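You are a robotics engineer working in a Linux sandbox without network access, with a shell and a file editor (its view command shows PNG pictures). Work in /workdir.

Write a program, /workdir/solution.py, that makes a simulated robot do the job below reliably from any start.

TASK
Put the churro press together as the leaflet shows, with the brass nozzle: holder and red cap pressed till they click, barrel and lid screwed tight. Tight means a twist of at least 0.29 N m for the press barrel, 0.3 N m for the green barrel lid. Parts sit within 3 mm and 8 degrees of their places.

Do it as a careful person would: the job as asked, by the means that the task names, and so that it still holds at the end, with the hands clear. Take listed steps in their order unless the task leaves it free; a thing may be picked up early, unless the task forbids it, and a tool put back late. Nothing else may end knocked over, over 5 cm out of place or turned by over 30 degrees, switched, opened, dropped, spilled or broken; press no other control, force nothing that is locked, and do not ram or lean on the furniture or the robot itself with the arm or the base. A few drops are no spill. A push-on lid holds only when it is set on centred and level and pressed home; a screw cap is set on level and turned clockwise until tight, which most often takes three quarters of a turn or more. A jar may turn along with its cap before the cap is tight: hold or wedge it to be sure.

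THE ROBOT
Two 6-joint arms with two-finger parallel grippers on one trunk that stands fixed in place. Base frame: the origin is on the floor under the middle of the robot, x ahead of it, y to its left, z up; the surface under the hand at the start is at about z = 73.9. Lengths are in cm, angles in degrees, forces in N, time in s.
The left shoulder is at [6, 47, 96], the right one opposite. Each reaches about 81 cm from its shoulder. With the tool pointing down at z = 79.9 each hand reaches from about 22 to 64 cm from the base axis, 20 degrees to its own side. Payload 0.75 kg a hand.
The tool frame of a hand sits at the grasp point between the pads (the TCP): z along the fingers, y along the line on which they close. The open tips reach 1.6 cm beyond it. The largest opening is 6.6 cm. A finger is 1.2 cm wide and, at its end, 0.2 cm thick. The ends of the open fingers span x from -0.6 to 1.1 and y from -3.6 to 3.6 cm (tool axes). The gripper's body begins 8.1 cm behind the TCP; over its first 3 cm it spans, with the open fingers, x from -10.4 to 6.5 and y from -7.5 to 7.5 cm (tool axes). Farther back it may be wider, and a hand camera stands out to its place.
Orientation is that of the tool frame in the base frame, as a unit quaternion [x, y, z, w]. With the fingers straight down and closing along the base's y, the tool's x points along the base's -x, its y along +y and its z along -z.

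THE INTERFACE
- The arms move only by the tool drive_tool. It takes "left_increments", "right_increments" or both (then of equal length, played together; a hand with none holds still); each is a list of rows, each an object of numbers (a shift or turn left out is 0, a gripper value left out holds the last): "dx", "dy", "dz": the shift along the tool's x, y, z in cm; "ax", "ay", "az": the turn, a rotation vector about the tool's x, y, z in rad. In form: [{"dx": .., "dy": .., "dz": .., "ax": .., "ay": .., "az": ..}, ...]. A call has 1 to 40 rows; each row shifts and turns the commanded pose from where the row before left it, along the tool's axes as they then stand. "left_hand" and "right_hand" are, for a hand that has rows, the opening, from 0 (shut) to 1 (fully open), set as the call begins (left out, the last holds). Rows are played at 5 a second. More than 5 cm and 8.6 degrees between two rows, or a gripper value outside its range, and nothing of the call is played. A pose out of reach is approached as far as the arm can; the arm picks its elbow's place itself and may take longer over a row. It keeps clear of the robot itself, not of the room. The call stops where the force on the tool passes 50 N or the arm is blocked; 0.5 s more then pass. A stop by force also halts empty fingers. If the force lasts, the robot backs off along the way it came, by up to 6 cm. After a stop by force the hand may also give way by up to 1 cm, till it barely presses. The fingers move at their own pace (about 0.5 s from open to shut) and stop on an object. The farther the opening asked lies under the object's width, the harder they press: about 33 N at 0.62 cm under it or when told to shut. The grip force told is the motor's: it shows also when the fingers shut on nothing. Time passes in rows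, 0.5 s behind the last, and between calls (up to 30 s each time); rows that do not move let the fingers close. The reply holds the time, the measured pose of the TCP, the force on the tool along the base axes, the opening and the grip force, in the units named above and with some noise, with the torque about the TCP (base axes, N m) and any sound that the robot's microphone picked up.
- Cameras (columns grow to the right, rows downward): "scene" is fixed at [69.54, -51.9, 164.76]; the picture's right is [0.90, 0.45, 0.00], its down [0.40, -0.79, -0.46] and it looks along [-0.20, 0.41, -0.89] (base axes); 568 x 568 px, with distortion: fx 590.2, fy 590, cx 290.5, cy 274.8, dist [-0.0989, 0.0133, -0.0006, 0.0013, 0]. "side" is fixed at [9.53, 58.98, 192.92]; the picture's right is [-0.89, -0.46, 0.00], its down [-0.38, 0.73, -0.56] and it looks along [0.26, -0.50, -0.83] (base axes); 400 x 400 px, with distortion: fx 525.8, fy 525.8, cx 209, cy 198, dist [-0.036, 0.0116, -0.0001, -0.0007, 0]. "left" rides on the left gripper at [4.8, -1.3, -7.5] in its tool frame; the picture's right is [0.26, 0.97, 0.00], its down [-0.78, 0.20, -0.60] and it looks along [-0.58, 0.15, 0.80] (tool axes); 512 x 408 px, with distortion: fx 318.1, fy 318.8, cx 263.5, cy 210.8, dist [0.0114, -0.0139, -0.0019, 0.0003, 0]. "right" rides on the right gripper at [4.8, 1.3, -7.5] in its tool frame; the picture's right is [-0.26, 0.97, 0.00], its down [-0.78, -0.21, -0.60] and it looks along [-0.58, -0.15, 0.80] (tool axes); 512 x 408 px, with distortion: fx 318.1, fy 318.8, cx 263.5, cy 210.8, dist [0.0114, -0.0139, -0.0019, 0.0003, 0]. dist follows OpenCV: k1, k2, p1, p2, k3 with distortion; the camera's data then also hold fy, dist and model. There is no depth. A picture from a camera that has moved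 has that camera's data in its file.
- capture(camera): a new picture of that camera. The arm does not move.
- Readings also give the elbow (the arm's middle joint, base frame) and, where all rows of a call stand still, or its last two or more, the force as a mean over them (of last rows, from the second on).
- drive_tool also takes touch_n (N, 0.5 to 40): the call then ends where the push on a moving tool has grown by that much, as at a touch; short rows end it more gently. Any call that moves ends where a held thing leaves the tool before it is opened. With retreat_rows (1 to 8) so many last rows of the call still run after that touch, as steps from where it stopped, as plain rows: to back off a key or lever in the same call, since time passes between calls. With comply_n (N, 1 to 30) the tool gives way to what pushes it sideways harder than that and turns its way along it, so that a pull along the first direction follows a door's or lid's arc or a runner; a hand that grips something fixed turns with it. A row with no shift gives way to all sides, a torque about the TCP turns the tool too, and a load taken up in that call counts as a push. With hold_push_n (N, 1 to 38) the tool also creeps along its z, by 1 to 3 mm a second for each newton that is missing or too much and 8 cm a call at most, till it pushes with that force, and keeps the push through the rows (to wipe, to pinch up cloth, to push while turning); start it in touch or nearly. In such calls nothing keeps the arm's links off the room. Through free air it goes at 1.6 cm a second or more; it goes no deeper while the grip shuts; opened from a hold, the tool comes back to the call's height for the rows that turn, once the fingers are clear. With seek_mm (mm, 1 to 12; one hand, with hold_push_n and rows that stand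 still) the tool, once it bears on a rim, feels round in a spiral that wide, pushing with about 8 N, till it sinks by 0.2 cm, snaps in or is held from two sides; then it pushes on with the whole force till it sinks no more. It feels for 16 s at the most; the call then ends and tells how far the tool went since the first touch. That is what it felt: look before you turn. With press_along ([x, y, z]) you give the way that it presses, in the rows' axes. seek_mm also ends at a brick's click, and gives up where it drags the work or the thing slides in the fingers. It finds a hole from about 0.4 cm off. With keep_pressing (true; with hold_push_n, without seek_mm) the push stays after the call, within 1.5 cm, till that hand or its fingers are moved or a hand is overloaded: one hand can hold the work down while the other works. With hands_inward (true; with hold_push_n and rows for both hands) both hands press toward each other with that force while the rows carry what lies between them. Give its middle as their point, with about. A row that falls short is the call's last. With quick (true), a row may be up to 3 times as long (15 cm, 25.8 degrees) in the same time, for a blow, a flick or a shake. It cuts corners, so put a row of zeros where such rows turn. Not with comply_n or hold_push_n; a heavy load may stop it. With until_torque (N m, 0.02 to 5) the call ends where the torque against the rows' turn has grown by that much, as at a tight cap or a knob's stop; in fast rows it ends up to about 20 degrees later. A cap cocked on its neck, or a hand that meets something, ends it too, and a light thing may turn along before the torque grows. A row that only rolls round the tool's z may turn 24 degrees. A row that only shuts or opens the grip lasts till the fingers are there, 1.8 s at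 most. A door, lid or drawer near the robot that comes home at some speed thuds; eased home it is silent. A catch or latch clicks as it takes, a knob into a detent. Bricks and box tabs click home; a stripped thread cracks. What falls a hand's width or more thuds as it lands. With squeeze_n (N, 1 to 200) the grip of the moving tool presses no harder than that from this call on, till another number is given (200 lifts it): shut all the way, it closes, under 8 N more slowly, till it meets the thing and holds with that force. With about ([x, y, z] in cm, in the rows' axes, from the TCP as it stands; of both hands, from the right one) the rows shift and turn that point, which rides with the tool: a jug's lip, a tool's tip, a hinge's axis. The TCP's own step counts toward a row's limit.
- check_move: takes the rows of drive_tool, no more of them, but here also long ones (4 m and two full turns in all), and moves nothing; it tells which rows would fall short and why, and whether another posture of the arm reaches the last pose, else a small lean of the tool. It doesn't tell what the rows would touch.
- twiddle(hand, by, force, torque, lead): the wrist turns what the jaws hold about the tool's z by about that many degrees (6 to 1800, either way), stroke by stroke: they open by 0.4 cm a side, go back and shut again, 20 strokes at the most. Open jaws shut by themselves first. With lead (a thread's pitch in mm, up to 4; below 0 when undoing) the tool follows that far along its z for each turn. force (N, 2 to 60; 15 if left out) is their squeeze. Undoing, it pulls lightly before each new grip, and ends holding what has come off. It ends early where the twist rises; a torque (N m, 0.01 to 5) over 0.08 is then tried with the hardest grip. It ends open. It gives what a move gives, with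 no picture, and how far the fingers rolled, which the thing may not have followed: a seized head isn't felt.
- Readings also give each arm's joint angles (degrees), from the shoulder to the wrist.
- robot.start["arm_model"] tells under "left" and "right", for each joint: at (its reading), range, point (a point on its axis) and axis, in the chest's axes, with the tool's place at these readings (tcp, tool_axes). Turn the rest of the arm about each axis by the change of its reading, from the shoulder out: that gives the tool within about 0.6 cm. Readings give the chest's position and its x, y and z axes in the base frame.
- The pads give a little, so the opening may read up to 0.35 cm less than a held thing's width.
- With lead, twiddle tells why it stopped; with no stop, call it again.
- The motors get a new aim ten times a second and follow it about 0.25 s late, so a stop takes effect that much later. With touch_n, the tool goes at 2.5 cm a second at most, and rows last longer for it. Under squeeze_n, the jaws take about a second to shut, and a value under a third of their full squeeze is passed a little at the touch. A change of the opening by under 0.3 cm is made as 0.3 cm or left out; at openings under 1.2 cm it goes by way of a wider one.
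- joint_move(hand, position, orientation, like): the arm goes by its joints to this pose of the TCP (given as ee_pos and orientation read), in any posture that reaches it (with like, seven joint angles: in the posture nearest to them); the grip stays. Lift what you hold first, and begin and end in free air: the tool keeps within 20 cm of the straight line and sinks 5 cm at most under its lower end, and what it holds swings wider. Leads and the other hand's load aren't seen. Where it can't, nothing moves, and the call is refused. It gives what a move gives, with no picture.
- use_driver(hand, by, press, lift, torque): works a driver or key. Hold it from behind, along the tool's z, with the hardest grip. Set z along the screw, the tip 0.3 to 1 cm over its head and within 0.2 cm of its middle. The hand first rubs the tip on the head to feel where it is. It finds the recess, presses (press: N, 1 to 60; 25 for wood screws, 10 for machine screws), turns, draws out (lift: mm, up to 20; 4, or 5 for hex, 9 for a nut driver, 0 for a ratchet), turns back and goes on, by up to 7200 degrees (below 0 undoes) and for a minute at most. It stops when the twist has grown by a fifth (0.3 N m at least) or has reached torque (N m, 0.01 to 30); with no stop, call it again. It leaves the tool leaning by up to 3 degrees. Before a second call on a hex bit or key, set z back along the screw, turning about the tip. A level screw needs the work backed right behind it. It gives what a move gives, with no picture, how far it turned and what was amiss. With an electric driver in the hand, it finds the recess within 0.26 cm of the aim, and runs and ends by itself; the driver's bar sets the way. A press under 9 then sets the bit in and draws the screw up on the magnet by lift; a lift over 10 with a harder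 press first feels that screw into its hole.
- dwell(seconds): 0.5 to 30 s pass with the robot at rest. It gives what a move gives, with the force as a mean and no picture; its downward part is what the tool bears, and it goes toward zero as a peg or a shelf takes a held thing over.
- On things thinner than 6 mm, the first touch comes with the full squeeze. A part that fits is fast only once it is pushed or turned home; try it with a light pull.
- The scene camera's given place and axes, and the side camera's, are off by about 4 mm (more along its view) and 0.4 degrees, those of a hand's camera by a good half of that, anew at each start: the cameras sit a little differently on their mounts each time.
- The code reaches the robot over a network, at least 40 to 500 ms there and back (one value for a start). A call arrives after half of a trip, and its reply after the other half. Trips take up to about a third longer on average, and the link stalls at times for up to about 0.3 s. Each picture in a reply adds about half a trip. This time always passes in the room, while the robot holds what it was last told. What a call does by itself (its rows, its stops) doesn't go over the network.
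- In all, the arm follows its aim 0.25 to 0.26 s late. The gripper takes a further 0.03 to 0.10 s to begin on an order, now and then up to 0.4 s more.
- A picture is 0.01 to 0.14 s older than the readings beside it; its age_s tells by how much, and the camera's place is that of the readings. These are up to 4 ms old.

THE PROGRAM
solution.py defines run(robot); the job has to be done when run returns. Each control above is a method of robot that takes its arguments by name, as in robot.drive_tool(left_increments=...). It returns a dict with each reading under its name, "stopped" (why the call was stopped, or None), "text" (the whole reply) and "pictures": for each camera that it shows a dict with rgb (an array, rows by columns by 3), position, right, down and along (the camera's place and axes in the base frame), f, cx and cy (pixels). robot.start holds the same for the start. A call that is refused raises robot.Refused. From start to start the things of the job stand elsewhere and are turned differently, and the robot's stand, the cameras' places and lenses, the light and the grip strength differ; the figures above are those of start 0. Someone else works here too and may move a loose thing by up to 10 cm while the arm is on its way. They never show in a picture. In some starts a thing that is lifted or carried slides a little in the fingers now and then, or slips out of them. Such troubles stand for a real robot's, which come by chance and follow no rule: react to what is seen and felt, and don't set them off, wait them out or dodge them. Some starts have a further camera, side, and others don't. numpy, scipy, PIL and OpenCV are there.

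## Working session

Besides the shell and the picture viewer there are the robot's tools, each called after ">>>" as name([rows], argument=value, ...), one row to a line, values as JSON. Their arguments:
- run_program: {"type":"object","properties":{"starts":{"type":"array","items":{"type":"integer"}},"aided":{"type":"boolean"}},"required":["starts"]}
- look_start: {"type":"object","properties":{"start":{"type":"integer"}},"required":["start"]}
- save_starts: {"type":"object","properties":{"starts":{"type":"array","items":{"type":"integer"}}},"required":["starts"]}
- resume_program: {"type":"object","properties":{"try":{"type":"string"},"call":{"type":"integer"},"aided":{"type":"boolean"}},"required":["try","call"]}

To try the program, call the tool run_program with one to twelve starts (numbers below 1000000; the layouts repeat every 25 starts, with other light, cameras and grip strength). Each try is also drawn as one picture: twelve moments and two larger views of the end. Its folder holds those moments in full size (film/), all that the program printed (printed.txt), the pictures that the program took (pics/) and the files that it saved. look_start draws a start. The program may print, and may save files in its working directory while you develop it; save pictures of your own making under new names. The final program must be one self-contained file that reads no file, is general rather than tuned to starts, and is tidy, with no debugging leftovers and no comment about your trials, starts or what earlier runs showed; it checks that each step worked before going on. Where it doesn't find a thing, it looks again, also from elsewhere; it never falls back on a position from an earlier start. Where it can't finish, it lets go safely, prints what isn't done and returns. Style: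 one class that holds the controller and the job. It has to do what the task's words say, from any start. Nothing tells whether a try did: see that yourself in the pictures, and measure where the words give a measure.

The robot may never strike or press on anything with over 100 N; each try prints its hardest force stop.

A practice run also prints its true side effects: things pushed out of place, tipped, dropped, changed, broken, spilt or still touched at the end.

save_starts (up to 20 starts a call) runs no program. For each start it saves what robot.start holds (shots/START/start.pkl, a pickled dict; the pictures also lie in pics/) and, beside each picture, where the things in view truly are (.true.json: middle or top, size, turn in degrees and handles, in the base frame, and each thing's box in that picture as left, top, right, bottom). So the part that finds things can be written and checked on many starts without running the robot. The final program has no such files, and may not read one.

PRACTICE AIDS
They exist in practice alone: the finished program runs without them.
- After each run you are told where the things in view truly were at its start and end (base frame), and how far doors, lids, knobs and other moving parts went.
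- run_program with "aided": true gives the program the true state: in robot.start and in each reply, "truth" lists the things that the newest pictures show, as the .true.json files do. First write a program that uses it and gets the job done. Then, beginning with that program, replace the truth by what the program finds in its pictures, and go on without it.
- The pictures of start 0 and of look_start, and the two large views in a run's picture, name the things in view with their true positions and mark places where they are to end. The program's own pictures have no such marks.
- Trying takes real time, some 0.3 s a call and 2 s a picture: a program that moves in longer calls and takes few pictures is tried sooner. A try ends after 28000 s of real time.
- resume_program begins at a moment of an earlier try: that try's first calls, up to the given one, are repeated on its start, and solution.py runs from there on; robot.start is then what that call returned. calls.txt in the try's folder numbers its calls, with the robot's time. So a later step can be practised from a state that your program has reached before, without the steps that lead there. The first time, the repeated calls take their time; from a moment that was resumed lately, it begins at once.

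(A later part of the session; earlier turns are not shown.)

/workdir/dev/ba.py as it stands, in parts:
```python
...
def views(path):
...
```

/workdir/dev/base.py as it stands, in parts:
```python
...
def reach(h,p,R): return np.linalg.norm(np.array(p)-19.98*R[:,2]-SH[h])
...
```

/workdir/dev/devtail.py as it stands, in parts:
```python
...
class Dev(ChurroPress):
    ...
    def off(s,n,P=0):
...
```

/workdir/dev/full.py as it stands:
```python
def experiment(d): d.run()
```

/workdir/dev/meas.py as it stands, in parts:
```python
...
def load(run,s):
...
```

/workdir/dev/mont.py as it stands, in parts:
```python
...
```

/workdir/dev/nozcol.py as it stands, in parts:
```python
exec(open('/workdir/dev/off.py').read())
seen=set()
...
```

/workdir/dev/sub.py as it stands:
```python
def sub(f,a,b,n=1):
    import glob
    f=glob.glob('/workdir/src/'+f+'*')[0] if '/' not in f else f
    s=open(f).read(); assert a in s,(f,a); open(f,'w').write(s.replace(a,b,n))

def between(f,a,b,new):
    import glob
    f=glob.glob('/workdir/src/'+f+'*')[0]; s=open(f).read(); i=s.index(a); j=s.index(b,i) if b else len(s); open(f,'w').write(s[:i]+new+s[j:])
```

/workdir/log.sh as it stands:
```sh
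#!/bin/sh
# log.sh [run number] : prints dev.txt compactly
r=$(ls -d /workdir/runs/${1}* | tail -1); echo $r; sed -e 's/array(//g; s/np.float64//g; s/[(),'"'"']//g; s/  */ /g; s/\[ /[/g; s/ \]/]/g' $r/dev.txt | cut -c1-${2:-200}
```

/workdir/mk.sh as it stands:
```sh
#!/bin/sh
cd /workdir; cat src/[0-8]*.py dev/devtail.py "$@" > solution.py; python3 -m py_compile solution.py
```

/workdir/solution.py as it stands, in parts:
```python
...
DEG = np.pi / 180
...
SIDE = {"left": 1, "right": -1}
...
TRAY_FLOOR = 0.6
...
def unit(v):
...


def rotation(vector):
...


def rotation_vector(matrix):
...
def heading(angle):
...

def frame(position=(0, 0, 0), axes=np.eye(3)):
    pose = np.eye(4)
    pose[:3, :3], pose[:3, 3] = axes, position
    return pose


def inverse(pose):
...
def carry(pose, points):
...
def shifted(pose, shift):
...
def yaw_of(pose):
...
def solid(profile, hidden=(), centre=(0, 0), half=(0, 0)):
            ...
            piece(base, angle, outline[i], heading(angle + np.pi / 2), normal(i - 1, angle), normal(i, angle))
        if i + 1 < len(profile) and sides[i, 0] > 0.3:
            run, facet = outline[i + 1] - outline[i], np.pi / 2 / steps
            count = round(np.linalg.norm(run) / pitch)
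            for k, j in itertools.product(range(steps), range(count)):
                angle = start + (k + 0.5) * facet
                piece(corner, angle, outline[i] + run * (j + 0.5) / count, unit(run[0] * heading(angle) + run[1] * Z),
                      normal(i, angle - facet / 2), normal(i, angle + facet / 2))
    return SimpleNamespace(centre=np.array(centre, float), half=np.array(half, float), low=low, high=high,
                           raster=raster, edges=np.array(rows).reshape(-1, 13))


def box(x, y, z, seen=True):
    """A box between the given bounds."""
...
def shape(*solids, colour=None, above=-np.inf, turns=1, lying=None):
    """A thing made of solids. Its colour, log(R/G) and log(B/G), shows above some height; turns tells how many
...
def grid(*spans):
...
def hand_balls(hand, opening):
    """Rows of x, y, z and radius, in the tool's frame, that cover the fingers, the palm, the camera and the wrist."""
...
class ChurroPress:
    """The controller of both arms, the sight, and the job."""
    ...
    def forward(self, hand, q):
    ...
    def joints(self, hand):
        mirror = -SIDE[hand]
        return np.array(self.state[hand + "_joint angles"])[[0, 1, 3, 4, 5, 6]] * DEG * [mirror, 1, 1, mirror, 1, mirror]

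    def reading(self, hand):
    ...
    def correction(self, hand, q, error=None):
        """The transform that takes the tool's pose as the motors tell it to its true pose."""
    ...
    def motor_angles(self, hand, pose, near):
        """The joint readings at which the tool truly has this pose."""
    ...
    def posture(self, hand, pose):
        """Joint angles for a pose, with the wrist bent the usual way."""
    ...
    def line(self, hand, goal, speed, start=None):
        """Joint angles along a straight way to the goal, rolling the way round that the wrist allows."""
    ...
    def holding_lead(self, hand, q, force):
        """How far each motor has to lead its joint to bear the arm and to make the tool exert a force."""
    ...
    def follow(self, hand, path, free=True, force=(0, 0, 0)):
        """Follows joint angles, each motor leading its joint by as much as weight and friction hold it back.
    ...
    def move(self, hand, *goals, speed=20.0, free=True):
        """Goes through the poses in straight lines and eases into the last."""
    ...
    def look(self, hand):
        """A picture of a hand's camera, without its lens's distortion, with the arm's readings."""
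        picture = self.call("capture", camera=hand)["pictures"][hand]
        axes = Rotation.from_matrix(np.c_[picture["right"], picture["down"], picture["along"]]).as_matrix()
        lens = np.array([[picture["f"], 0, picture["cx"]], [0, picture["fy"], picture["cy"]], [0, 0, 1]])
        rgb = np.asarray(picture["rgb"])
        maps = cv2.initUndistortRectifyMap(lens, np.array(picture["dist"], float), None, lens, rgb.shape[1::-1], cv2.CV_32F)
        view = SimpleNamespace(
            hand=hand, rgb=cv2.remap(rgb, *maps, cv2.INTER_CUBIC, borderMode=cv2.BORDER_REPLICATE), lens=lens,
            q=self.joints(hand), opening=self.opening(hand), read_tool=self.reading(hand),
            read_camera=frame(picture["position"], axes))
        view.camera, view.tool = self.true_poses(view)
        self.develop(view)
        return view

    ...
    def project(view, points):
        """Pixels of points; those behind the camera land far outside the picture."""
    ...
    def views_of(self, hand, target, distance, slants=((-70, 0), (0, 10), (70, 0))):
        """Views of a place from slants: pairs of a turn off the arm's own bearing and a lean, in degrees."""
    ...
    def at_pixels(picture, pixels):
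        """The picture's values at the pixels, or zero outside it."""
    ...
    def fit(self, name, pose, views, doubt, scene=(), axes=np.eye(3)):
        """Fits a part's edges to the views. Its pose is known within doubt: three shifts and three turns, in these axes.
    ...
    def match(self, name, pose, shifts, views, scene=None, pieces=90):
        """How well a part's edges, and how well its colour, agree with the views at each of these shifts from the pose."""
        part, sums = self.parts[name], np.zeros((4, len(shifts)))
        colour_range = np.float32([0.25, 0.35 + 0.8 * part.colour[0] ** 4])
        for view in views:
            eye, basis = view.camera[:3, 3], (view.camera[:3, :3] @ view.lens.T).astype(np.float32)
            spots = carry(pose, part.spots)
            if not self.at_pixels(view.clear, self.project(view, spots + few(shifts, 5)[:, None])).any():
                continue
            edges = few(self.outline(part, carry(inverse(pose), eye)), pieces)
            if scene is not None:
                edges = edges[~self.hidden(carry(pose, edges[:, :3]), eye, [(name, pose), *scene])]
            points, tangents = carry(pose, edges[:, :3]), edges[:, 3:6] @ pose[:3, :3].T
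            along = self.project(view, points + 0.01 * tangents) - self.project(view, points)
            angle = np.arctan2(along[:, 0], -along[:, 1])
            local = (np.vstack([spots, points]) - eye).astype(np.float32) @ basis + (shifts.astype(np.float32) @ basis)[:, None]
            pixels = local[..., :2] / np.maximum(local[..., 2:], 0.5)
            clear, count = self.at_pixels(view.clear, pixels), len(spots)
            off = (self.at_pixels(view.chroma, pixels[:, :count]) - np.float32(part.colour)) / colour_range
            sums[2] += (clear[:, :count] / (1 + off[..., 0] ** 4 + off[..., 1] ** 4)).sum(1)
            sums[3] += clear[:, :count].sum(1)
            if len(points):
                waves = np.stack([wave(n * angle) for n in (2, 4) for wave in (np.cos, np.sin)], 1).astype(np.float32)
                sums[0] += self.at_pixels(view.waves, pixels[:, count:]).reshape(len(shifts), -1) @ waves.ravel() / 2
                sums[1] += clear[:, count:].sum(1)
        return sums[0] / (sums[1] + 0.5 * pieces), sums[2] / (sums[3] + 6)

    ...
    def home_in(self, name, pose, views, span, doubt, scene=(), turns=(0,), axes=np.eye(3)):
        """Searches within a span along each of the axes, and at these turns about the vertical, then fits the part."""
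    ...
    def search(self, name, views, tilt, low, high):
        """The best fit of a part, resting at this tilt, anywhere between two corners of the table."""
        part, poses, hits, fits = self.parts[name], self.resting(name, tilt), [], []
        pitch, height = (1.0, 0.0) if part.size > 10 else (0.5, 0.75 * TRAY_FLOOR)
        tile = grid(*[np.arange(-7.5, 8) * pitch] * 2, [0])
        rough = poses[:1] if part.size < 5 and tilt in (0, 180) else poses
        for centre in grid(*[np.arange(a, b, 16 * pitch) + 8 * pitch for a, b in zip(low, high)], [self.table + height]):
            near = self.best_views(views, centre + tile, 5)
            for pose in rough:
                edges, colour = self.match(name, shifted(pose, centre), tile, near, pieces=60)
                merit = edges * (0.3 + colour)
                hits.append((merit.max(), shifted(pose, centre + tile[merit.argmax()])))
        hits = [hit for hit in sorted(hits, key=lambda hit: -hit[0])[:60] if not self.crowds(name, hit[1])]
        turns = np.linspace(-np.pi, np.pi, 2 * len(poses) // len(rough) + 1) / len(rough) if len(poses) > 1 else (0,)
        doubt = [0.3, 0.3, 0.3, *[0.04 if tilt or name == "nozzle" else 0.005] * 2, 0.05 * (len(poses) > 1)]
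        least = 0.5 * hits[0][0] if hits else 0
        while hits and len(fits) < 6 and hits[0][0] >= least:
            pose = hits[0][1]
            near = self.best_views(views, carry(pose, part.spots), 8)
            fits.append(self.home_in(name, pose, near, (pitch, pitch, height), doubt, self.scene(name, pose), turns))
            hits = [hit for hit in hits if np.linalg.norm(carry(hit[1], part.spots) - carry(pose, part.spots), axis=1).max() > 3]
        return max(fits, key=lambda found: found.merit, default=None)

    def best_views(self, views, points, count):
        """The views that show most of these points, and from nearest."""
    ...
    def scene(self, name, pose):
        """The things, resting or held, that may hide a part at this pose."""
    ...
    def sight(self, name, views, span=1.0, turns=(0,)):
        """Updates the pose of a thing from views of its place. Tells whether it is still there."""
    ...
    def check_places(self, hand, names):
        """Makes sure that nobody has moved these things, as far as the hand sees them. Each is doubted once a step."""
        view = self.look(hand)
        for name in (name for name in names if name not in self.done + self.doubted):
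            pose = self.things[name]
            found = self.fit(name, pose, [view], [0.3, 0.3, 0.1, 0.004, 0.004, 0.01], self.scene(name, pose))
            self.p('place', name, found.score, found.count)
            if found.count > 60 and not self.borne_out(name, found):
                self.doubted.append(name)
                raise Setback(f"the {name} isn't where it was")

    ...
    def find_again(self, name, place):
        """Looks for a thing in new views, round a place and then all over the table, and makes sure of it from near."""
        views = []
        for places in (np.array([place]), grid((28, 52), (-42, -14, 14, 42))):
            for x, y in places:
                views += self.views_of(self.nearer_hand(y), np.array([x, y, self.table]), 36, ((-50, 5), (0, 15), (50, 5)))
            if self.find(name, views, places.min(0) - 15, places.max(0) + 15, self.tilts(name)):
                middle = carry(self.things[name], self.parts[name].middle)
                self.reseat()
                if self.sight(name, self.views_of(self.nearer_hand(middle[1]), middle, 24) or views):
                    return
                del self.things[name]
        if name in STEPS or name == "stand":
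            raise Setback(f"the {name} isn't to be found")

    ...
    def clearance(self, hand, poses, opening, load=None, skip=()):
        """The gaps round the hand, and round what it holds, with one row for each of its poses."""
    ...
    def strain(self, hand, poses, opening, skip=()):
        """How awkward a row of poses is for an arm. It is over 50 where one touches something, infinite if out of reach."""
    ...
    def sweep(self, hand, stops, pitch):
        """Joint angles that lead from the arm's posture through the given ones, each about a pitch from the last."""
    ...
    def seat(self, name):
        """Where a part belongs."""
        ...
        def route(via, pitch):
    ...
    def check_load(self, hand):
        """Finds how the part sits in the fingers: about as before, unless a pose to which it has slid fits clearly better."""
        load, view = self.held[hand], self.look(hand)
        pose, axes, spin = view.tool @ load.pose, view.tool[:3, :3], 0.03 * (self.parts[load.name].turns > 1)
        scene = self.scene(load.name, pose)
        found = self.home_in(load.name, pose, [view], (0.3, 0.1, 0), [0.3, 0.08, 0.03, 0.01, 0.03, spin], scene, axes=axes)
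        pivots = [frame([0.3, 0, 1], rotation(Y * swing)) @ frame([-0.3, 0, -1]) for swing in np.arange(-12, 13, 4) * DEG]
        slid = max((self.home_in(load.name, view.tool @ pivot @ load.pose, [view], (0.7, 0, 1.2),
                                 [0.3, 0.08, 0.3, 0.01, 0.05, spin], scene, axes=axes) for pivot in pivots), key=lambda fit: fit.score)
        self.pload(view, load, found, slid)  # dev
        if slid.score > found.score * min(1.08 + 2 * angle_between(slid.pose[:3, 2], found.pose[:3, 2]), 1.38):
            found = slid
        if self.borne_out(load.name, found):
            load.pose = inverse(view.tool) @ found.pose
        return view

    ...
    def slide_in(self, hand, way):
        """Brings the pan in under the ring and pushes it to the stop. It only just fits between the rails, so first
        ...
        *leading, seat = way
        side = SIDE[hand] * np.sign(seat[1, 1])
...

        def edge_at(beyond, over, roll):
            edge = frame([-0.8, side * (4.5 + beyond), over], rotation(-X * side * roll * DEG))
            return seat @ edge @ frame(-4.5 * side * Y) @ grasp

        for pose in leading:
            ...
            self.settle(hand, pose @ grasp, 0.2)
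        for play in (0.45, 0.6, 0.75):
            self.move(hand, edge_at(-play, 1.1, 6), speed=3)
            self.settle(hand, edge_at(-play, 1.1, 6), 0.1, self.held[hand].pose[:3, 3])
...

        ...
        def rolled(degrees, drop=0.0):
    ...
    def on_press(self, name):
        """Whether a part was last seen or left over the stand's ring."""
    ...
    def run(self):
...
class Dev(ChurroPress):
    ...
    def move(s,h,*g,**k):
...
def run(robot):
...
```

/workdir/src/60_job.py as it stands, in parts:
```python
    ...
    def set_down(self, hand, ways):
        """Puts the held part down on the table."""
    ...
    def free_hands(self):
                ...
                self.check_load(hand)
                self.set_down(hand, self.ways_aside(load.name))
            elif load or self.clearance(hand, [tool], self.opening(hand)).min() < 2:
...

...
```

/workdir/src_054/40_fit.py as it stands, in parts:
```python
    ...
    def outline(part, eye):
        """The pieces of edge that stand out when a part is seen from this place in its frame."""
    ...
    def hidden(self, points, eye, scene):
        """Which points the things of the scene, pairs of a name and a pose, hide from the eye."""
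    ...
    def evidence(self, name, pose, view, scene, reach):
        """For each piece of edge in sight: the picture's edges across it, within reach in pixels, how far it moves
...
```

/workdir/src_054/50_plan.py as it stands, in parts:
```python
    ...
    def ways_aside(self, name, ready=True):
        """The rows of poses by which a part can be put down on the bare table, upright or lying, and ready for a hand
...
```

```bash
cd /workdir && for r in runs/04[0-9]_* runs/05[0-4]_*; do n=$(grep -c "\] pan (0, -0.15" $r/dev.txt 2>/dev/null); [ "$n" != "0" ] && echo "$r $n $(grep SETBACK $r/dev.txt | cut -d' ' -f4- | cut -c1-50 | tr '\n' '|')"; done; ./log.sh 054_start116 200 | grep -E " pan |SETB" | head -40
```

```text
runs/045_start60 1 the stand isn't where it was|
runs/045_start67 1 
runs/046_start76 1 something is in the fingers' way|
runs/046_start78 1 the barrel isn't where it was|
runs/046_start80 1 the stand isn't where it was|the holder doesn't click|the holder doesn't click|the holder doesn't click|the holder doesn't click|
runs/046_start81 1 the left arm stopped in row 7 (left hand): the hel|no hand can take the nozzle|no hand can take the nozzle|no hand can take the nozzle|
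runs/046_start92 1 the holder doesn't click|
runs/046_start93 1 
runs/046_start94 1 the right arm stopped in row 1 (right hand): the f|the seal doesn't sit in its place|
runs/046_start96 1 the nozzle isn't where it was|
runs/046_start98 1 
runs/054_start116 4 the pan doesn't go in|
runs/054_start117 1 the right arm stopped in row 6 (right hand): the h|
runs/054_start118 1 
runs/054_start121 2 the pan doesn't sit in its place|the right arm stopped in row 6 (right hand): the h|
runs/054_start124 1 
[44 100s] find pan [0.68 0.55] off [0.27 0.33 -0.24] tilt 0 0
[106 220s] place pan 0.67 464
[109 222s] sight pan 0.73 0.51 0.73 [-0.03 0.06 0.08] off [0.24 0.38 -0.16] tilt 0 0
[109 222s] TAKE pan left 0.0 3.9 0.89
[119 238s] load pan 0.52 0.57 [-0.06 0.09 0.08] [-0.09 -0.78 -0.73] off [0.3 0.4 -0.31] tilt 1 0
[122 245s] load pan 0.54 0.54 [0.02 0.07 0.01] [-0.03 0.14 -0.86] off [0.31 0.36 -0.15] tilt 0 1
[129 257s] pan -0.45 0.25 6 believed [-1.71 -0.39 2.34] [0.2 5.74] true [-1.81 -0.32 2.35] -2.0 6
[131 259s] pan 0.45 0.25 6 believed [-1.77 0.17 2.56] [0.04 6.43] true [-1.8 0.28 2.55] -2.0 7
[133 261s] pan 0.45 0.1 0 believed [-1.8 0.17 2.12] [-0.34 0.5] true [-1.9 0.08 2.25] -2.0 1
[135 263s] pan 0 -0.15 0 believed [-1.62 -0.4 2.2] [-0.37 0.72] true [-1.71 -0.42 2.35] -2.0 2
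[140 268s] pan -0.6 0.25 6 believed [-1.81 -0.59 2.24] [-0.02 5.75] true [-1.91 -0.52 2.35] -2.0 7
[142 271s] pan 0.6 0.25 6 believed [-1.8 0.17 2.62] [-0.03 6.54] true [-1.9 0.28 2.75] -3.0 7
[144 273s] pan 0.6 0.1 0 believed [-1.96 0.15 2.05] [-0.21 0.61] true [-2.1 0.19 2.15] -3.0 2
[146 275s] pan 0 -0.15 0 believed [-1.73 -0.28 2.18] [-0.03 0.48] true [-1.81 -0.32 2.35] -2.0 2
[151 281s] pan -0.75 0.25 6 believed [-1.74 -0.73 2.29] [-0.02 6.32] true [-1.81 -0.62 2.45] -2.0 7
[153 283s] pan 0.75 0.25 6 believed [-1.88 0.2 2.71] [0. 6.99] true [-2. 0.28 2.85] -3.0 8
[155 285s] pan 0.75 0.1 0 believed [-2.03 0.17 2.04] [-0.08 0.83] true [-2.1 0.19 2.15] -3.0 2
[157 287s] pan 0 -0.15 0 believed [-1.77 -0.27 2.17] [-0.25 0.73] true [-1.91 -0.32 2.35] -2.0 2
[158 289s] SETBACK the pan doesnt go in
[161 294s] load pan 0.46 0.55 [-0.06 0.06 -0.21] [-0.23 -2.09 -0.28] off [0.29 0.37 -0.25] tilt 2 2
[163 301s] load pan 0.54 0.55 [-0. 0. -0.01] [-0.06 -0.07 -0.42] off [0.42 0.27 -0.15] tilt 0 1
[213 410s] find pan [0.72 0.63] off [0.18 0.2 -0.22] tilt 0 0
[228 474s] place pan 0.68 464
[231 477s] sight pan 0.65 0.49 0.75 [0.09 0.09 0.18] off [0.26 0.29 -0.05] tilt 0 0
[231 477s] TAKE pan left 0.0 3.9 0.88
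[239 489s] load pan 0.48 0.52 [-0.01 -0.03 0.] [-0.34 -0.38 0.3] off [0.21 0.27 -0.1] tilt 1 0
[242 495s] load pan 0.43 0.49 [-0.05 0.05 0.17] [0.24 -0.13 -0.4] off [0.37 0.37 -0.16] tilt 1 1
[248 506s] pan -0.45 0.25 6 believed [-1.8 -0.47 2.53] [0.15 6.29] true [-1.91 -0.42 2.55] 0.0 6
[250 508s] pan 0.45 0.25 6 believed [-1.64 0.21 2.62] [-0.12 6.75] true [-1.79 0.38 2.65] 0.0 7
[252 510s] pan 0.45 0.1 0 believed [-1.71 0.19 2.09] [-0.01 0.68] true [-1.8 0.18 2.15] -1.0 1
[254 512s] pan 0 -0.15 0 believed [-1.65 0.02 1.7] [0.06 -0.01] true [-1.7 -0.02 1.75] -1.0 1
[267 539s] lean pan 0.57 0.58 2.79
[267 539s] inspect pan 3 0.57 0.61 [0.04 -0.02 0.19] [-1.4 0.16] true [-1. -0.03 1.55] 0.0 0
[309 621s] lean pan 0.59 0.59 1.87
[309 621s] inspect pan 3 0.59 0.61 [-0.12 -0.06 0.2] [-1.27 -0.63] true [-1.1 0. 1.55] -1.0 0
```

```bash
cd /workdir && python3 - <<'EOF'
exec(open('/workdir/dev/sub.py').read())
sub('60',"""            return seat @ edge @ frame(-4.5 * side * Y) @ grasp
""","""            return seat @ edge @ frame(-4.5 * side * Y, rotation(Z * skew * DEG)) @ grasp
""")
sub('60',"""        for play in (0.45, 0.6, 0.75):
""","""        for play, skew in ((0.45, 0), (0.55, 1.8), (0.55, -1.8), (0.7, 0)):
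""")
EOF
cat > final.sh <<'EOF'
#!/bin/sh
# builds the tidy program
cd /workdir
(cat src/[0-8]*.py | grep -v -E '^\s*self\.p\(|# dev$'; printf '\n\ndef run(robot):\n    ChurroPress(robot).run()\n') > solution.py
python3 -m py_compile solution.py && wc -l solution.py && awk '{ if (length>m) m=length } END {print "longest", m}' solution.py
python3 -m pyflakes solution.py 2>/dev/null
EOF
chmod +x final.sh; ./final.sh; awk 'length>120' solution.py | wc -l; awk 'length>125' solution.py | wc -l;  awk 'length>130' solution.py; grep -n "self\.p\b\|self\.T(\|self\.F(\|self\.rel\|self\.off\|self\.bel" solution.py
```

```text
1606 solution.py
longest 135
57
24
            moved, bias = np.abs(q - mark) > np.array([0.04, 0.04, 0.06, 0.12, 0.1, 0.25]) * DEG, self.holding_lead(hand, q, force)
        leaned = [frame(centre, rotation(11 * DEG * heading(way))) @ shifted(found.pose, -centre) for way in np.arange(6) * 60 * DEG]
            if not self.sight("stand", self.views_of(hand, carry(self.things["stand"], 6 * Z), 20 + 14 * self.on_press("barrel"))):
                                 [0.3, 0.08, 0.3, 0.01, 0.05, spin], scene, axes=axes) for pivot in pivots), key=lambda fit: fit.score)
        top = carry(self.seat(name), self.parts[name].height * Z) - 2.1 * (name == "seal") * unit(self.things[name][:3, 2] * [1, 1, 0])
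            self.things["plunger"] = shifted(self.things["plunger"], (self.things[name] - self.things["plunger"])[:3, 3] * [1, 1, 0])
```

```bash
cd /workdir && grep -n -E '.{121,}' src/*.py | grep -v -E ':\s*self\.p\(|# dev$' | sed 's/^src\///; s/_[a-z]*.py//'
```

```text
14:6:    nozzle = solid([(0.8, 0), (1.1, 1), (1.1, 3.85), (1.8, 3.85), (1.8, 4.7), (1.2, 4.7)], [(1.2, 4.3), (0, 4.3), (0, 0)])
14:9:        return solid([(1, 0), (1, 1.2)], [(0.5, 1.2), (0.5, TRAY_FLOOR), (0, TRAY_FLOOR), (0, 0)], half=(10, length / 2 - 1))
14:25:            solid([(2.5, 0), (2.83, 0), (2.83, 2.3), (2.45, 2.7), (2.45, 11.5), (2.15, 11.5)], [(2.15, 2.3), (2.5, 2.3)]),
14:28:            solid([(2.5, 0), (2.87, 0), (2.87, 1.4), (2.6, 1.7), (1.1, 1.7), (1.1, 2.1), (0.67, 2.1)], [(0.67, 1.3), (2.5, 1.3)]),
14:30:        disc=shape(solid([(2.55, 0), (2.8, 0.3), (2.8, 1.2), (2.4, 1.55), (0.45, 1.6)], [(0.45, 0)]), colour=(0.25, -0.22)),
14:39:            solid([(2.05, 0), (2.05, 1.3), (0.9, 1.3), (0.6, 1.8), (0.6, 11.3), (0.4, 11.3), (0.4, 13.7)], [(0, 13.7), (0, 0)]),
20:48:        return np.array(self.state[hand + "_joint angles"])[[0, 1, 3, 4, 5, 6]] * DEG * [mirror, 1, 1, mirror, 1, mirror]
20:101:        self.clicks += sum("snap" in line or "click" in line for line in reply["text"].splitlines() if line.startswith("heard"))
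20:113:        """Plays one row for each commanded pose, in calls of 40 rows. A stop, or a row that falls short, is a setback."""
20:117:            rows = [dict(zip(("dx", "dy", "dz", "ax", "ay", "az"), np.r_[s[:3, 3], rotation_vector(s[:3, :3])].round(6).tolist()))
20:155:        A move through free air also teaches how much that is. If it ends far off, an overload has reset the motors' aim."""
20:159:            moved, bias = np.abs(q - mark) > np.array([0.04, 0.04, 0.06, 0.12, 0.1, 0.25]) * DEG, self.holding_lead(hand, q, force)
30:10:        maps = cv2.initUndistortRectifyMap(lens, np.array(picture["dist"], float), None, lens, rgb.shape[1::-1], cv2.CV_32F)
40:20:        beside = [cv2.remap(power, (pixels + way * across).astype(np.float32), None, cv2.INTER_LINEAR) for way in (1, -1)]
40:22:        waves = [cv2.GaussianBlur(thin * wave(n * angle), (0, 0), 1.8) * 4.5 for n in (2, 4) for wave in (np.cos, np.sin)]
40:46:            way, gone, left = unit(carry(inverse(pose), eye) - local), np.full(len(points), 0.15), np.flatnonzero(~hidden)
40:67:        shift = np.stack([((self.project(view, points + 0.01 * axis) - pixels) * across).sum(1) * 100 for axis in (X, Y, Z)], 1)
40:72:        peak = (power > np.roll(power, 1, 1)) & (power >= np.roll(power, -1, 1)) & (self.at_pixels(view.clear, spots) > 0)
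40:80:        """Fits a part's edges to the views. Its pose is known within doubt: three shifts and three turns, in these axes.
40:90:            peaks, slopes, weight = (np.concatenate([getattr(e, key) for e in found]) for key in ("peaks", "slopes", "weight"))
40:104:        """How well a part's edges, and how well its colour, agree with the views at each of these shifts from the pose."""
40:118:            local = (np.vstack([spots, points]) - eye).astype(np.float32) @ basis + (shifts.astype(np.float32) @ basis)[:, None]
45:33:        leaned = [frame(centre, rotation(11 * DEG * heading(way))) @ shifted(found.pose, -centre) for way in np.arange(6) * 60 * DEG]
45:34:        best = max((self.home_in(name, pose, views, (0.4, 0.4, 0.5), doubt, scene) for pose in leaned), key=lambda fit: fit.score)
45:50:        for centre in grid(*[np.arange(a, b, 16 * pitch) + 8 * pitch for a, b in zip(low, high)], [self.table + height]):
45:64:            hits = [hit for hit in hits if np.linalg.norm(carry(hit[1], part.spots) - carry(pose, part.spots), axis=1).max() > 3]
45:79:        on_plane = max((np.abs(basis @ np.linalg.lstsq(basis[trio], points[trio, 0], rcond=None)[0] - points[:, 0]) < 0.3
45:90:        return [(other, place) for other, place in [*self.things.items(), *loads] if other != name and self.parts[other].colour
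45:91:                and np.linalg.norm((carry(place, self.parts[other].middle) - pose[:3, 3])[:2]) < self.parts[other].size + 12]
45:154:                views += self.views_of(self.nearer_hand(y), np.array([x, y, self.table]), 36, ((-50, 5), (0, 15), (50, 5)))
50:29:        """How awkward a row of poses is for an arm. It is over 50 where one touches something, infinite if out of reach."""
50:33:        q, gaps = np.array([self.posture(hand, pose) for pose in poses]), self.clearance(hand, poses, opening, skip=skip)
50:64:            stops = [self.motor_angles(hand, pose, self.posture(hand, pose)) for pose in [*vias, goal] if pose is not None]
50:67:            poses = np.array([start] + [self.correction(hand, q) @ self.forward(hand, q) for q in self.sweep(hand, stops, 1.5)])
50:69:            near_ends = [gaps[end] - 0.2 + 0.15 * np.linalg.norm(poses[:, :3, 3] - poses[end, :3, 3], axis=1) for end in (0, -1)]
50:93:            return [[seat @ frame(over + [-0.8, side, 0.6]), seat @ frame(over + [-0.8, 0, 0.6]), seat] for side in (9.5, -9.5)]
50:100:        return min(((self.strain(hand, [pose @ grasp for pose in way], opening), way) for way in ways), key=lambda pair: pair[0])
50:103:        """The ways to grip a part as it rests: how unfavourable each is, the tool's pose in the part's frame, and the width.
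50:109:            for spin, lean in grid(np.arange(0, 360, 180 if name == "pan" else 15), (0, 10, 20, 30, 40, -10, -20, -30)) * DEG:
50:112:                yield 1.5 * abs(lean), frame(contact - axes @ [0.3, -2.12 * SIDE[hand] * (name == "seal"), 1.1], axes), width
50:138:                gap = min(self.clearance(hand, [tool], shut, skip=(name,)).min() for shut in (width, (width + opening) / 2))
50:179:        """The poses by which the stand goes to the site. Till the pan is in, they end where a hand has room for that."""
60:80:            if self.on_press("holder") or np.linalg.norm((route[-1] - route[0])[:3, 3] if route else 0) < 1.5 + 0.25 * strokes:
60:86:            if not self.sight("stand", self.views_of(hand, carry(self.things["stand"], 6 * Z), 20 + 14 * self.on_press("barrel"))):
60:149:        """Finds how the part sits in the fingers: about as before, unless a pose to which it has slid fits clearly better."""
60:153:        found = self.home_in(load.name, pose, [view], (0.3, 0.1, 0), [0.3, 0.08, 0.03, 0.01, 0.03, spin], scene, axes=axes)
60:154:        pivots = [frame([0.3, 0, 1], rotation(Y * swing)) @ frame([-0.3, 0, -1]) for swing in np.arange(-12, 13, 4) * DEG]
60:156:                                 [0.3, 0.08, 0.3, 0.01, 0.05, spin], scene, axes=axes) for pivot in pivots), key=lambda fit: fit.score)
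60:225:        found = self.fit(name, pose, [view], [0.15, 0.15, 0.02, 0.002, 0.002, 0.02 * (name == "stand")], self.scene(name, pose))
60:258:        """Presses on a part's top with the fingertips, ever harder, till it clicks; on the seal's high side, lightly."""
60:259:        top = carry(self.seat(name), self.parts[name].height * Z) - 2.1 * (name == "seal") * unit(self.things[name][:3, 2] * [1, 1, 0])
60:284:        """Whether the twists so far show that the part is firm, that the fingers slip, or that the press turns along."""
60:310:                self.follow(hand, self.line(hand, rolled(angle, 0.25), 2), free=False, force=-10 * Z * (max(twists) > 0.18))
60:323:        self.things["stand"] = frame([*self.things["stand"][:2, 3], stand[2, 3]], rotation(Z * yaw_of(self.things["stand"])))
60:328:        return name in self.things and np.linalg.norm((self.things[name] - self.things.get("stand", frame()))[:2, 3]) < 4
60:346:            self.things["plunger"] = shifted(self.things["plunger"], (self.things[name] - self.things["plunger"])[:3, 3] * [1, 1, 0])
60:406:                    self.move(hand, clear, shifted(clear, (seat[1] + 10 * SIDE[hand]) * Y * (load.name == "pan")), speed=4)
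```

```bash
cd /workdir && cat dev/sub.py && python3 - <<'EOF'
exec(open('/workdir/dev/sub.py').read())
# ---- 14
sub('14',"""(1.8, 4.7), (1.2, 4.7)], [(1.2, 4.3), (0, 4.3), (0, 0)])""","""(1.8, 4.7), (1.2, 4.7)],
                   [(1.2, 4.3), (0, 4.3), (0, 0)])""")
sub('14',"""(0, TRAY_FLOOR), (0, 0)], half=(10, length / 2 - 1))""","""(0, TRAY_FLOOR), (0, 0)],
                     half=(10, length / 2 - 1))""")
sub('14',"""(2.15, 11.5)], [(2.15, 2.3), (2.5, 2.3)]),
            colour=steel, lying=92.5),""","""(2.15, 11.5)],
                  [(2.15, 2.3), (2.5, 2.3)]), colour=steel, lying=92.5),""")
sub('14',"""(0.67, 2.1)], [(0.67, 1.3), (2.5, 1.3)]),
            colour=green),""","""(0.67, 2.1)],
                  [(0.67, 1.3), (2.5, 1.3)]), colour=green),""")
sub('14',"""[(0.45, 0)]), colour=(0.25, -0.22)),""","""[(0.45, 0)]),
                   colour=(0.25, -0.22)),""")
sub('14',"""(0.4, 13.7)], [(0, 13.7), (0, 0)]),
            colour=steel, lying=97.6),""","""(0.4, 13.7)],
                  [(0, 13.7), (0, 0)]), colour=steel, lying=97.6),""")
# ---- 20
sub('20',"""        mirror = -SIDE[hand]
        return np.array(self.state[hand + "_joint angles"])[[0, 1, 3, 4, 5, 6]] * DEG * [mirror, 1, 1, mirror, 1, mirror]
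""","""        angles, mirror = np.array(self.state[hand + "_joint angles"]) * DEG, -SIDE[hand]
        return angles[[0, 1, 3, 4, 5, 6]] * [mirror, 1, 1, mirror, 1, mirror]
""")
sub('20',"""        self.clicks += sum("snap" in line or "click" in line for line in reply["text"].splitlines() if line.startswith("heard"))
""","""        sounds = [line for line in reply["text"].splitlines() if line.startswith("heard")]
        self.clicks += sum("snap" in sound or "click" in sound for sound in sounds)
""")
sub('20','''"""Plays one row for each commanded pose, in calls of 40 rows. A stop, or a row that falls short, is a setback."""''','''"""Plays one row for each commanded pose. A stop, or a row that falls short, is a setback."""''')
sub('20',"""            rows = [dict(zip(("dx", "dy", "dz", "ax", "ay", "az"), np.r_[s[:3, 3], rotation_vector(s[:3, :3])].round(6).tolist()))
                    for s in steps]
""","""            numbers = np.array([np.r_[step[:3, 3], rotation_vector(step[:3, :3])] for step in steps]).round(6).tolist()
            rows = [dict(zip(("dx", "dy", "dz", "ax", "ay", "az"), row)) for row in numbers]
""")
sub('20','''A move through free air also teaches how much that is. If it ends far off, an overload has reset the motors' aim."""''','''A move through free air also teaches how much that is. If it ends far off, an overload has reset the aim."""''')
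sub('20',"""            moved, bias = np.abs(q - mark) > np.array([0.04, 0.04, 0.06, 0.12, 0.1, 0.25]) * DEG, self.holding_lead(hand, q, force)
""","""            moved, bias = np.abs(q - mark) > LEAST_STEP, self.holding_lead(hand, q, force)
""")
sub('00',"""DROOP =""","""LEAST_STEP = np.array([0.04, 0.04, 0.06, 0.12, 0.1, 0.25]) * DEG
DROOP =""")
# ---- 30
sub('30',"""        rgb = np.asarray(picture["rgb"])
        maps = cv2.initUndistortRectifyMap(lens, np.array(picture["dist"], float), None, lens, rgb.shape[1::-1], cv2.CV_32F)
""","""        rgb, distortion = np.asarray(picture["rgb"]), np.array(picture["dist"], float)
        maps = cv2.initUndistortRectifyMap(lens, distortion, None, lens, rgb.shape[1::-1], cv2.CV_32F)
""")
# ---- 40
sub('40',"""        beside = [cv2.remap(power, (pixels + way * across).astype(np.float32), None, cv2.INTER_LINEAR) for way in (1, -1)]
""","""        beside = [cv2.remap(power, np.float32(pixels + way * across), None, cv2.INTER_LINEAR) for way in (1, -1)]
""")
sub('40',"""        waves = [cv2.GaussianBlur(thin * wave(n * angle), (0, 0), 1.8) * 4.5 for n in (2, 4) for wave in (np.cos, np.sin)]
""","""        waves = [cv2.GaussianBlur(thin * wave, (0, 0), 1.8) * 4.5 for wave in direction_waves(angle)]
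""")
sub('40',"""                waves = np.stack([wave(n * angle) for n in (2, 4) for wave in (np.cos, np.sin)], 1).astype(np.float32)
""","""                waves = np.stack(direction_waves(angle), 1).astype(np.float32)
""")
sub('10',"""def frame(""",'''def direction_waves(angle):
    """Four numbers for an edge's direction. Their products with those of another edge sum highest if it is parallel."""
    return [wave(n * angle) for n in (2, 4) for wave in (np.cos, np.sin)]


def frame(''')
sub('40',"""            way, gone, left = unit(carry(inverse(pose), eye) - local), np.full(len(points), 0.15), np.flatnonzero(~hidden)
""","""            way = unit(carry(inverse(pose), eye) - local)
            gone, left = np.full(len(points), 0.15), np.flatnonzero(~hidden)
""")
sub('40',"""        shift = np.stack([((self.project(view, points + 0.01 * axis) - pixels) * across).sum(1) * 100 for axis in (X, Y, Z)], 1)
""","""        shift = np.stack([((self.project(view, points + 0.01 * axis) - pixels) * across).sum(1) * 100
                          for axis in (X, Y, Z)], 1)
""")
sub('40',"""        peak = (power > np.roll(power, 1, 1)) & (power >= np.roll(power, -1, 1)) & (self.at_pixels(view.clear, spots) > 0)
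""","""        clear = self.at_pixels(view.clear, spots) > 0
        peak = (power > np.roll(power, 1, 1)) & (power >= np.roll(power, -1, 1)) & clear
""")
sub('40','''"""Fits a part's edges to the views. Its pose is known within doubt: three shifts and three turns, in these axes.''','''"""Fits a part's edges to the views. Its pose is known within doubt: three shifts and turns, in these axes.''')
sub('40',"""            peaks, slopes, weight = (np.concatenate([getattr(e, key) for e in found]) for key in ("peaks", "slopes", "weight"))
""","""            peaks, slopes, weight = (np.concatenate(rows) for rows in zip(*found))
""")
sub('40',"""        return SimpleNamespace(
            pixels=pixels, peaks=(peak * aligned * power / (power + 1))[:, 1:-1],
            slopes=np.c_[shift, np.cross(points - carry(pose, part.middle), shift)],
            weight=np.linalg.norm(along, axis=1) / np.linalg.norm(shift, axis=1))
""","""        peaks = (peak * aligned * power / (power + 1))[:, 1:-1]
        slopes = np.c_[shift, np.cross(points - carry(pose, part.middle), shift)]
        return peaks, slopes, np.linalg.norm(along, axis=1) / np.linalg.norm(shift, axis=1)
""")
sub('40','''"""How well a part's edges, and how well its colour, agree with the views at each of these shifts from the pose."""''','''"""How well a part's edges, and its colour, agree with the views at each of these shifts from the pose."""''')
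sub('40',"""            local = (np.vstack([spots, points]) - eye).astype(np.float32) @ basis + (shifts.astype(np.float32) @ basis)[:, None]
""","""            local = np.float32(np.vstack([spots, points]) - eye) @ basis + (np.float32(shifts) @ basis)[:, None]
""")
# ---- 45
sub('45',"""        leaned = [frame(centre, rotation(11 * DEG * heading(way))) @ shifted(found.pose, -centre) for way in np.arange(6) * 60 * DEG]
        best = max((self.home_in(name, pose, views, (0.4, 0.4, 0.5), doubt, scene) for pose in leaned), key=lambda fit: fit.score)
""","""        leans = [frame(centre, rotation(11 * DEG * heading(way))) @ frame(-centre) for way in np.arange(6) * 60 * DEG]
        best = max((self.home_in(name, lean @ found.pose, views, (0.4, 0.4, 0.5), doubt, scene) for lean in leans),
                   key=lambda fit: fit.score)
""")
sub('45',"""        for centre in grid(*[np.arange(a, b, 16 * pitch) + 8 * pitch for a, b in zip(low, high)], [self.table + height]):
""","""        spans = [np.arange(a, b, 16 * pitch) + 8 * pitch for a, b in zip(low, high)]
        for centre in grid(*spans, [self.table + height]):
""")
sub('45',"""            pose = hits[0][1]
            near = self.best_views(views, carry(pose, part.spots), 8)
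""","""            pose, spots = hits[0][1], carry(hits[0][1], part.spots)
            near = self.best_views(views, spots, 8)
""")
sub('45',"""np.linalg.norm(carry(hit[1], part.spots) - carry(pose, part.spots), axis=1).max() > 3]""","""np.linalg.norm(carry(hit[1], part.spots) - spots, axis=1).max() > 3]""")
sub('45',"""        on_plane = max((np.abs(basis @ np.linalg.lstsq(basis[trio], points[trio, 0], rcond=None)[0] - points[:, 0]) < 0.3
                        for trio in trios), key=np.sum, default=np.zeros(1))
""","""        planes = (np.linalg.lstsq(basis[trio], points[trio, 0], rcond=None)[0] for trio in trios)
        on_plane = max((np.abs(basis @ plane - points[:, 0]) < 0.3 for plane in planes), key=np.sum, default=0 * Z)
""")
sub('45',"""        return [(other, place) for other, place in [*self.things.items(), *loads] if other != name and self.parts[other].colour
                and np.linalg.norm((carry(place, self.parts[other].middle) - pose[:3, 3])[:2]) < self.parts[other].size + 12]
""","""        others = [(other, place, self.parts[other]) for other, place in [*self.things.items(), *loads] if other != name]
        return [(other, place) for other, place, part in others
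                if part.colour and np.linalg.norm((carry(place, part.middle) - pose[:3, 3])[:2]) < part.size + 12]
""")
sub('45',"""        views = []
        for places in""","""        views, slants = [], ((-50, 5), (0, 15), (50, 5))
        for places in""")
sub('45',"""36, ((-50, 5), (0, 15), (50, 5)))""","""36, slants)""")
# ---- 50
sub('50','''"""How awkward a row of poses is for an arm. It is over 50 where one touches something, infinite if out of reach."""''','''"""How awkward a row of poses is for an arm: over 50 where one touches something, infinite out of reach."""''')
sub('50',"""        q, gaps = np.array([self.posture(hand, pose) for pose in poses]), self.clearance(hand, poses, opening, skip=skip)
        if np.ptp(q, axis=0).max() > 70 * DEG:
            return np.inf
        balls = hand_balls(hand, opening)
""","""        q = np.array([self.posture(hand, pose) for pose in poses])
        if np.ptp(q, axis=0).max() > 70 * DEG:
            return np.inf
        balls, gaps = hand_balls(hand, opening), self.clearance(hand, poses, opening, skip=skip)
""")
sub('50',"""            stops = [self.motor_angles(hand, pose, self.posture(hand, pose)) for pose in [*vias, goal] if pose is not None]
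""","""            stops = [self.motor_angles(hand, pose, self.posture(hand, pose))
                     for pose in [*vias, goal] if pose is not None]
""")
sub('50',"""            poses = np.array([start] + [self.correction(hand, q) @ self.forward(hand, q) for q in self.sweep(hand, stops, 1.5)])
""","""            path = self.sweep(hand, stops, 1.5)
            poses = np.array([start] + [self.correction(hand, q) @ self.forward(hand, q) for q in path])
""")
sub('50',"""np.linalg.norm(poses[:, :3, 3] - poses[end, :3, 3], axis=1) for end in (0, -1)]""","""np.linalg.norm(poses[:, :3, 3] - poses[end, :3, 3], axis=1)
                         for end in (0, -1)]""")
sub('50',"""            return [[seat @ frame(over + [-0.8, side, 0.6]), seat @ frame(over + [-0.8, 0, 0.6]), seat] for side in (9.5, -9.5)]
""","""            return [[seat @ frame(over + [-0.8, y, 0.6]) for y in (side, 0)] + [seat] for side in (9.5, -9.5)]
""")
sub('50',"""        return min(((self.strain(hand, [pose @ grasp for pose in way], opening), way) for way in ways), key=lambda pair: pair[0])
""","""        strains = [self.strain(hand, [pose @ grasp for pose in way], opening) for way in ways]
        return min(zip(strains, ways), key=lambda pair: pair[0], default=(np.inf, None))
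""")
sub('50','''"""The ways to grip a part as it rests: how unfavourable each is, the tool's pose in the part's frame, and the width.''','''"""The ways to grip a part as it rests: a drawback, the tool's pose in the part's frame, and the width.''')
sub('50',"""            for spin, lean in grid(np.arange(0, 360, 180 if name == "pan" else 15), (0, 10, 20, 30, 40, -10, -20, -30)) * DEG:
""","""            spins, pad = np.arange(0, 360, 180 if name == "pan" else 15), [0.3, -2.12 * SIDE[hand] * (name == "seal"), 1.1]
            for spin, lean in grid(spins, (0, 10, 20, 30, 40, -10, -20, -30)) * DEG:
""")
sub('50',"""            spins, pad = np.arange(0, 360, 180 if name == "pan" else 15), [0.3, -2.12 * SIDE[hand] * (name == "seal"), 1.1]
""","""            spins, pad = range(0, 360, 180 if name == "pan" else 15), [0.3, -2.12 * SIDE[hand] * (name == "seal"), 1.1]
""")
sub('50',"""frame(contact - axes @ [0.3, -2.12 * SIDE[hand] * (name == "seal"), 1.1], axes), width""","""frame(contact - axes @ pad, axes), width""")
sub('50',"""                gap = min(self.clearance(hand, [tool], shut, skip=(name,)).min() for shut in (width, (width + opening) / 2))
""","""                shutting = (width, (width + opening) / 2)
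                gap = min(self.clearance(hand, [tool], shut, skip=(name,)).min() for shut in shutting)
""")
sub('50','''"""The poses by which the stand goes to the site. Till the pan is in, they end where a hand has room for that."""''','''"""The poses by which the stand goes to the site. Till the pan is in, they end where there is room for it."""''')
# ---- 60
sub('60',"""            if self.on_press("holder") or np.linalg.norm((route[-1] - route[0])[:3, 3] if route else 0) < 1.5 + 0.25 * strokes:
""","""            rest = np.linalg.norm((route[-1] - route[0])[:3, 3]) if route else 0
            if self.on_press("holder") or rest < 1.5 + 0.25 * strokes:
""")
sub('60',"""            if not self.sight("stand", self.views_of(hand, carry(self.things["stand"], 6 * Z), 20 + 14 * self.on_press("barrel"))):
""","""            views = self.views_of(hand, carry(self.things["stand"], 6 * Z), 20 + 14 * self.on_press("barrel"))
            if not self.sight("stand", views):
""")
sub('60','''"""Finds how the part sits in the fingers: about as before, unless a pose to which it has slid fits clearly better."""''','''"""Finds how the part sits in the fingers: about as before, unless it has clearly slid."""''')
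sub('60',"""        scene = self.scene(load.name, pose)
        found = self.home_in(load.name, pose, [view], (0.3, 0.1, 0), [0.3, 0.08, 0.03, 0.01, 0.03, spin], scene, axes=axes)
        pivots = [frame([0.3, 0, 1], rotation(Y * swing)) @ frame([-0.3, 0, -1]) for swing in np.arange(-12, 13, 4) * DEG]
        slid = max((self.home_in(load.name, view.tool @ pivot @ load.pose, [view], (0.7, 0, 1.2),
                                 [0.3, 0.08, 0.3, 0.01, 0.05, spin], scene, axes=axes) for pivot in pivots), key=lambda fit: fit.score)
""","""        scene, doubt = self.scene(load.name, pose), [0.3, 0.08, 0.03, 0.01, 0.03, spin]
        found = self.home_in(load.name, pose, [view], (0.3, 0.1, 0), doubt, scene, axes=axes)
        pad, doubt = np.array([0.3, 0, 1]), [0.3, 0.08, 0.3, 0.01, 0.05, spin]
        swung = [view.tool @ frame(pad, rotation(Y * by * DEG)) @ frame(-pad) @ load.pose for by in range(-12, 13, 4)]
        slid = max((self.home_in(load.name, guess, [view], (0.7, 0, 1.2), doubt, scene, axes=axes) for guess in swung),
                   key=lambda fit: fit.score)
""")
sub('60',"""        pose = self.things[name]
        found = self.fit(name, pose, [view], [0.15, 0.15, 0.02, 0.002, 0.002, 0.02 * (name == "stand")], self.scene(name, pose))
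""","""        pose, doubt = self.things[name], [0.15, 0.15, 0.02, 0.002, 0.002, 0.02 * (name == "stand")]
        found = self.fit(name, pose, [view], doubt, self.scene(name, pose))
""")
sub('60','''"""Presses on a part's top with the fingertips, ever harder, till it clicks; on the seal's high side, lightly."""''','''"""Presses the fingertips on a part's top, ever harder, till it clicks; on the seal's high side, lightly."""''')
sub('60',"""        top = carry(self.seat(name), self.parts[name].height * Z) - 2.1 * (name == "seal") * unit(self.things[name][:3, 2] * [1, 1, 0])
""","""        top = carry(self.seat(name), self.parts[name].height * Z)
        if name == "seal":
            top -= 2.1 * unit(self.things[name][:3, 2] * [1, 1, 0])
""")
sub('60',"""                self.follow(hand, self.line(hand, rolled(angle, 0.25), 2), free=False, force=-10 * Z * (max(twists) > 0.18))
""","""                push = 10 * (max(twists) > 0.18)
                self.follow(hand, self.line(hand, rolled(angle, 0.25), 2), free=False, force=-push * Z)
""")
sub('60',"""        self.things["stand"] = frame([*self.things["stand"][:2, 3], stand[2, 3]], rotation(Z * yaw_of(self.things["stand"])))
""","""        turned = self.things["stand"]
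        self.things["stand"] = frame([*turned[:2, 3], stand[2, 3]], rotation(Z * yaw_of(turned)))
""")
sub('60',"""        return name in self.things and np.linalg.norm((self.things[name] - self.things.get("stand", frame()))[:2, 3]) < 4
""","""        stand = self.things.get("stand", frame())
        return name in self.things and np.linalg.norm((self.things[name] - stand)[:2, 3]) < 4
""")
sub('60',"""            self.things["plunger"] = shifted(self.things["plunger"], (self.things[name] - self.things["plunger"])[:3, 3] * [1, 1, 0])
""","""            plunger = self.things["plunger"]
            self.things["plunger"] = shifted(plunger, (self.things[name] - plunger)[:3, 3] * [1, 1, 0])
""")
sub('60',"""                    self.move(hand, clear, shifted(clear, (seat[1] + 10 * SIDE[hand]) * Y * (load.name == "pan")), speed=4)
""","""                    outward = (seat[1] + 10 * SIDE[hand]) * Y * (load.name == "pan")
                    self.move(hand, clear, shifted(clear, outward), speed=4)
""")
EOF
./final.sh; grep -n -E '.{121,}' solution.py; grep -n "\.pixels\|evidence(" -r src dev/*.py | cut -c1-150
```

```text
def sub(f,a,b,n=1):
    import glob
    f=glob.glob('/workdir/src/'+f+'*')[0] if '/' not in f else f
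    s=open(f).read(); assert a in s,(f,a); open(f,'w').write(s.replace(a,b,n))

def between(f,a,b,new):
    import glob
    f=glob.glob('/workdir/src/'+f+'*')[0]; s=open(f).read(); i=s.index(a); j=s.index(b,i) if b else len(s); open(f,'w').write(s[:i]+new+s[j:])
1637 solution.py
longest 121
1458:        """Whether the twists so far show that the part is firm, that the fingers slip, or that the press turns along."""
src/40_fit.py:55:    def evidence(self, name, pose, view, scene, reach):
src/40_fit.py:89:            found = [e for e in (self.evidence(name, pose, view, scene, reach) for view in views) if e]
dev/off.py:36:    part=d.parts[n]; e=d.evidence(n,pose,v,scene,4)
dev/off.py:37:    px=d.project(v,carry(pose,part.edges[:,:3])) if e is None else e.pixels
```

```bash
cd /workdir && python3 - <<'EOF'
exec(open('/workdir/dev/sub.py').read())
sub('60','''"""Whether the twists so far show that the part is firm, that the fingers slip, or that the press turns along."""''','''"""Whether the twists so far show that the part is firm, the fingers slip, or the press turns along."""''')
sub('60',"""self.set_down(hand, self.ways_aside(load.name))""","""self.set_down(hand, self.ways_aside(load.name) or self.ways_aside(load.name, ready=False))""")
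sub('/workdir/dev/off.py',"""part=d.parts[n]; e=d.evidence(n,pose,v,scene,4)
    px=d.project(v,carry(pose,part.edges[:,:3])) if e is None else e.pixels""","""part=d.parts[n]; eye=v.camera[:3,3]; pts=carry(pose,d.outline(part,carry(inverse(pose),eye))[:,:3])
    px=d.project(v,pts[~d.hidden(pts,eye,[(n,pose),*scene])])""")
EOF
grep -H "SETBACK" runs/*/dev.txt | sed 's/runs\///; s/\/dev.txt//' | cut -c1-150 | grep -E "left the tool|shut to" ; grep -H "left the tool" runs/*/printed.txt | cut -c1-110
```

```text
033_start2:[519 856s] SETBACK the right arm stopped in row 1 (right hand): the held thing left the tool; the commanded pose is now the measured one
033_start4:[724 1126s] SETBACK the right arm stopped in row 1 (right hand): the held thing left the tool; the commanded pose is now the measured one
035_start16:[471 844s] SETBACK the left arm stopped in row 7 (left hand): the held thing left the tool; the commanded pose is now the measured one
040_start72:[595 1022s] SETBACK the right arm stopped in row 10 (right hand): the held thing left the tool; the commanded pose is now the measured one
046_start81:[260 464s] SETBACK the left arm stopped in row 7 (left hand): the held thing left the tool; the commanded pose is now the measured one
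049_start81:[333 684s] SETBACK the left arm stopped in row 8 (left hand): the held thing left the tool; the commanded pose is now the measured one
054_start117:[585 1030s] SETBACK the right arm stopped in row 6 (right hand): the held thing left the tool; the commanded pose is now the measured one
054_start121:[460 949s] SETBACK the right arm stopped in row 6 (right hand): the held thing left the tool; the commanded pose is now the measured one
055_start117:[574 1019s] SETBACK the right arm stopped in row 6 (right hand): the held thing left the tool; the commanded pose is now the measured one
runs/023_start22/printed.txt:<run_path>.Setback: the right arm stopped in row 2 (right hand): the held thing l
runs/024_start22/printed.txt:<run_path>.Setback: the right arm stopped in row 1 (right hand): the held thing l
runs/033_start2/printed.txt:Trying again, since the right arm stopped in row 1 (right hand): the held thing le
runs/033_start4/printed.txt:Trying again, since the right arm stopped in row 1 (right hand): the held thing le
runs/035_start16/printed.txt:Setback with the pan: the left arm stopped in row 7 (left hand): the held thing l
runs/040_start72/printed.txt:Setback with the lid: the right arm stopped in row 10 (right hand): the held thin
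runs/046_start81/printed.txt:Setback with the nozzle: the left arm stopped in row 7 (left hand): the held thin
runs/049_start81/printed.txt:Setback with the nozzle: the left arm stopped in row 8 (left hand): the held thin
runs/054_start117/printed.txt:Setback with the plunger: the right arm stopped in row 6 (right hand): the held 
runs/054_start121/printed.txt:Setback with the barrel: the right arm stopped in row 6 (right hand): the held t
runs/055_start117/printed.txt:Setback with the plunger: the right arm stopped in row 6 (right hand): the held 
```

```bash
cd /workdir && ./mk.sh dev/full.py; df -h /workdir | tail -1; du -sh runs
```

```text
/dev/vda        252G   11G   71G  13% /
8.8G	runs
```

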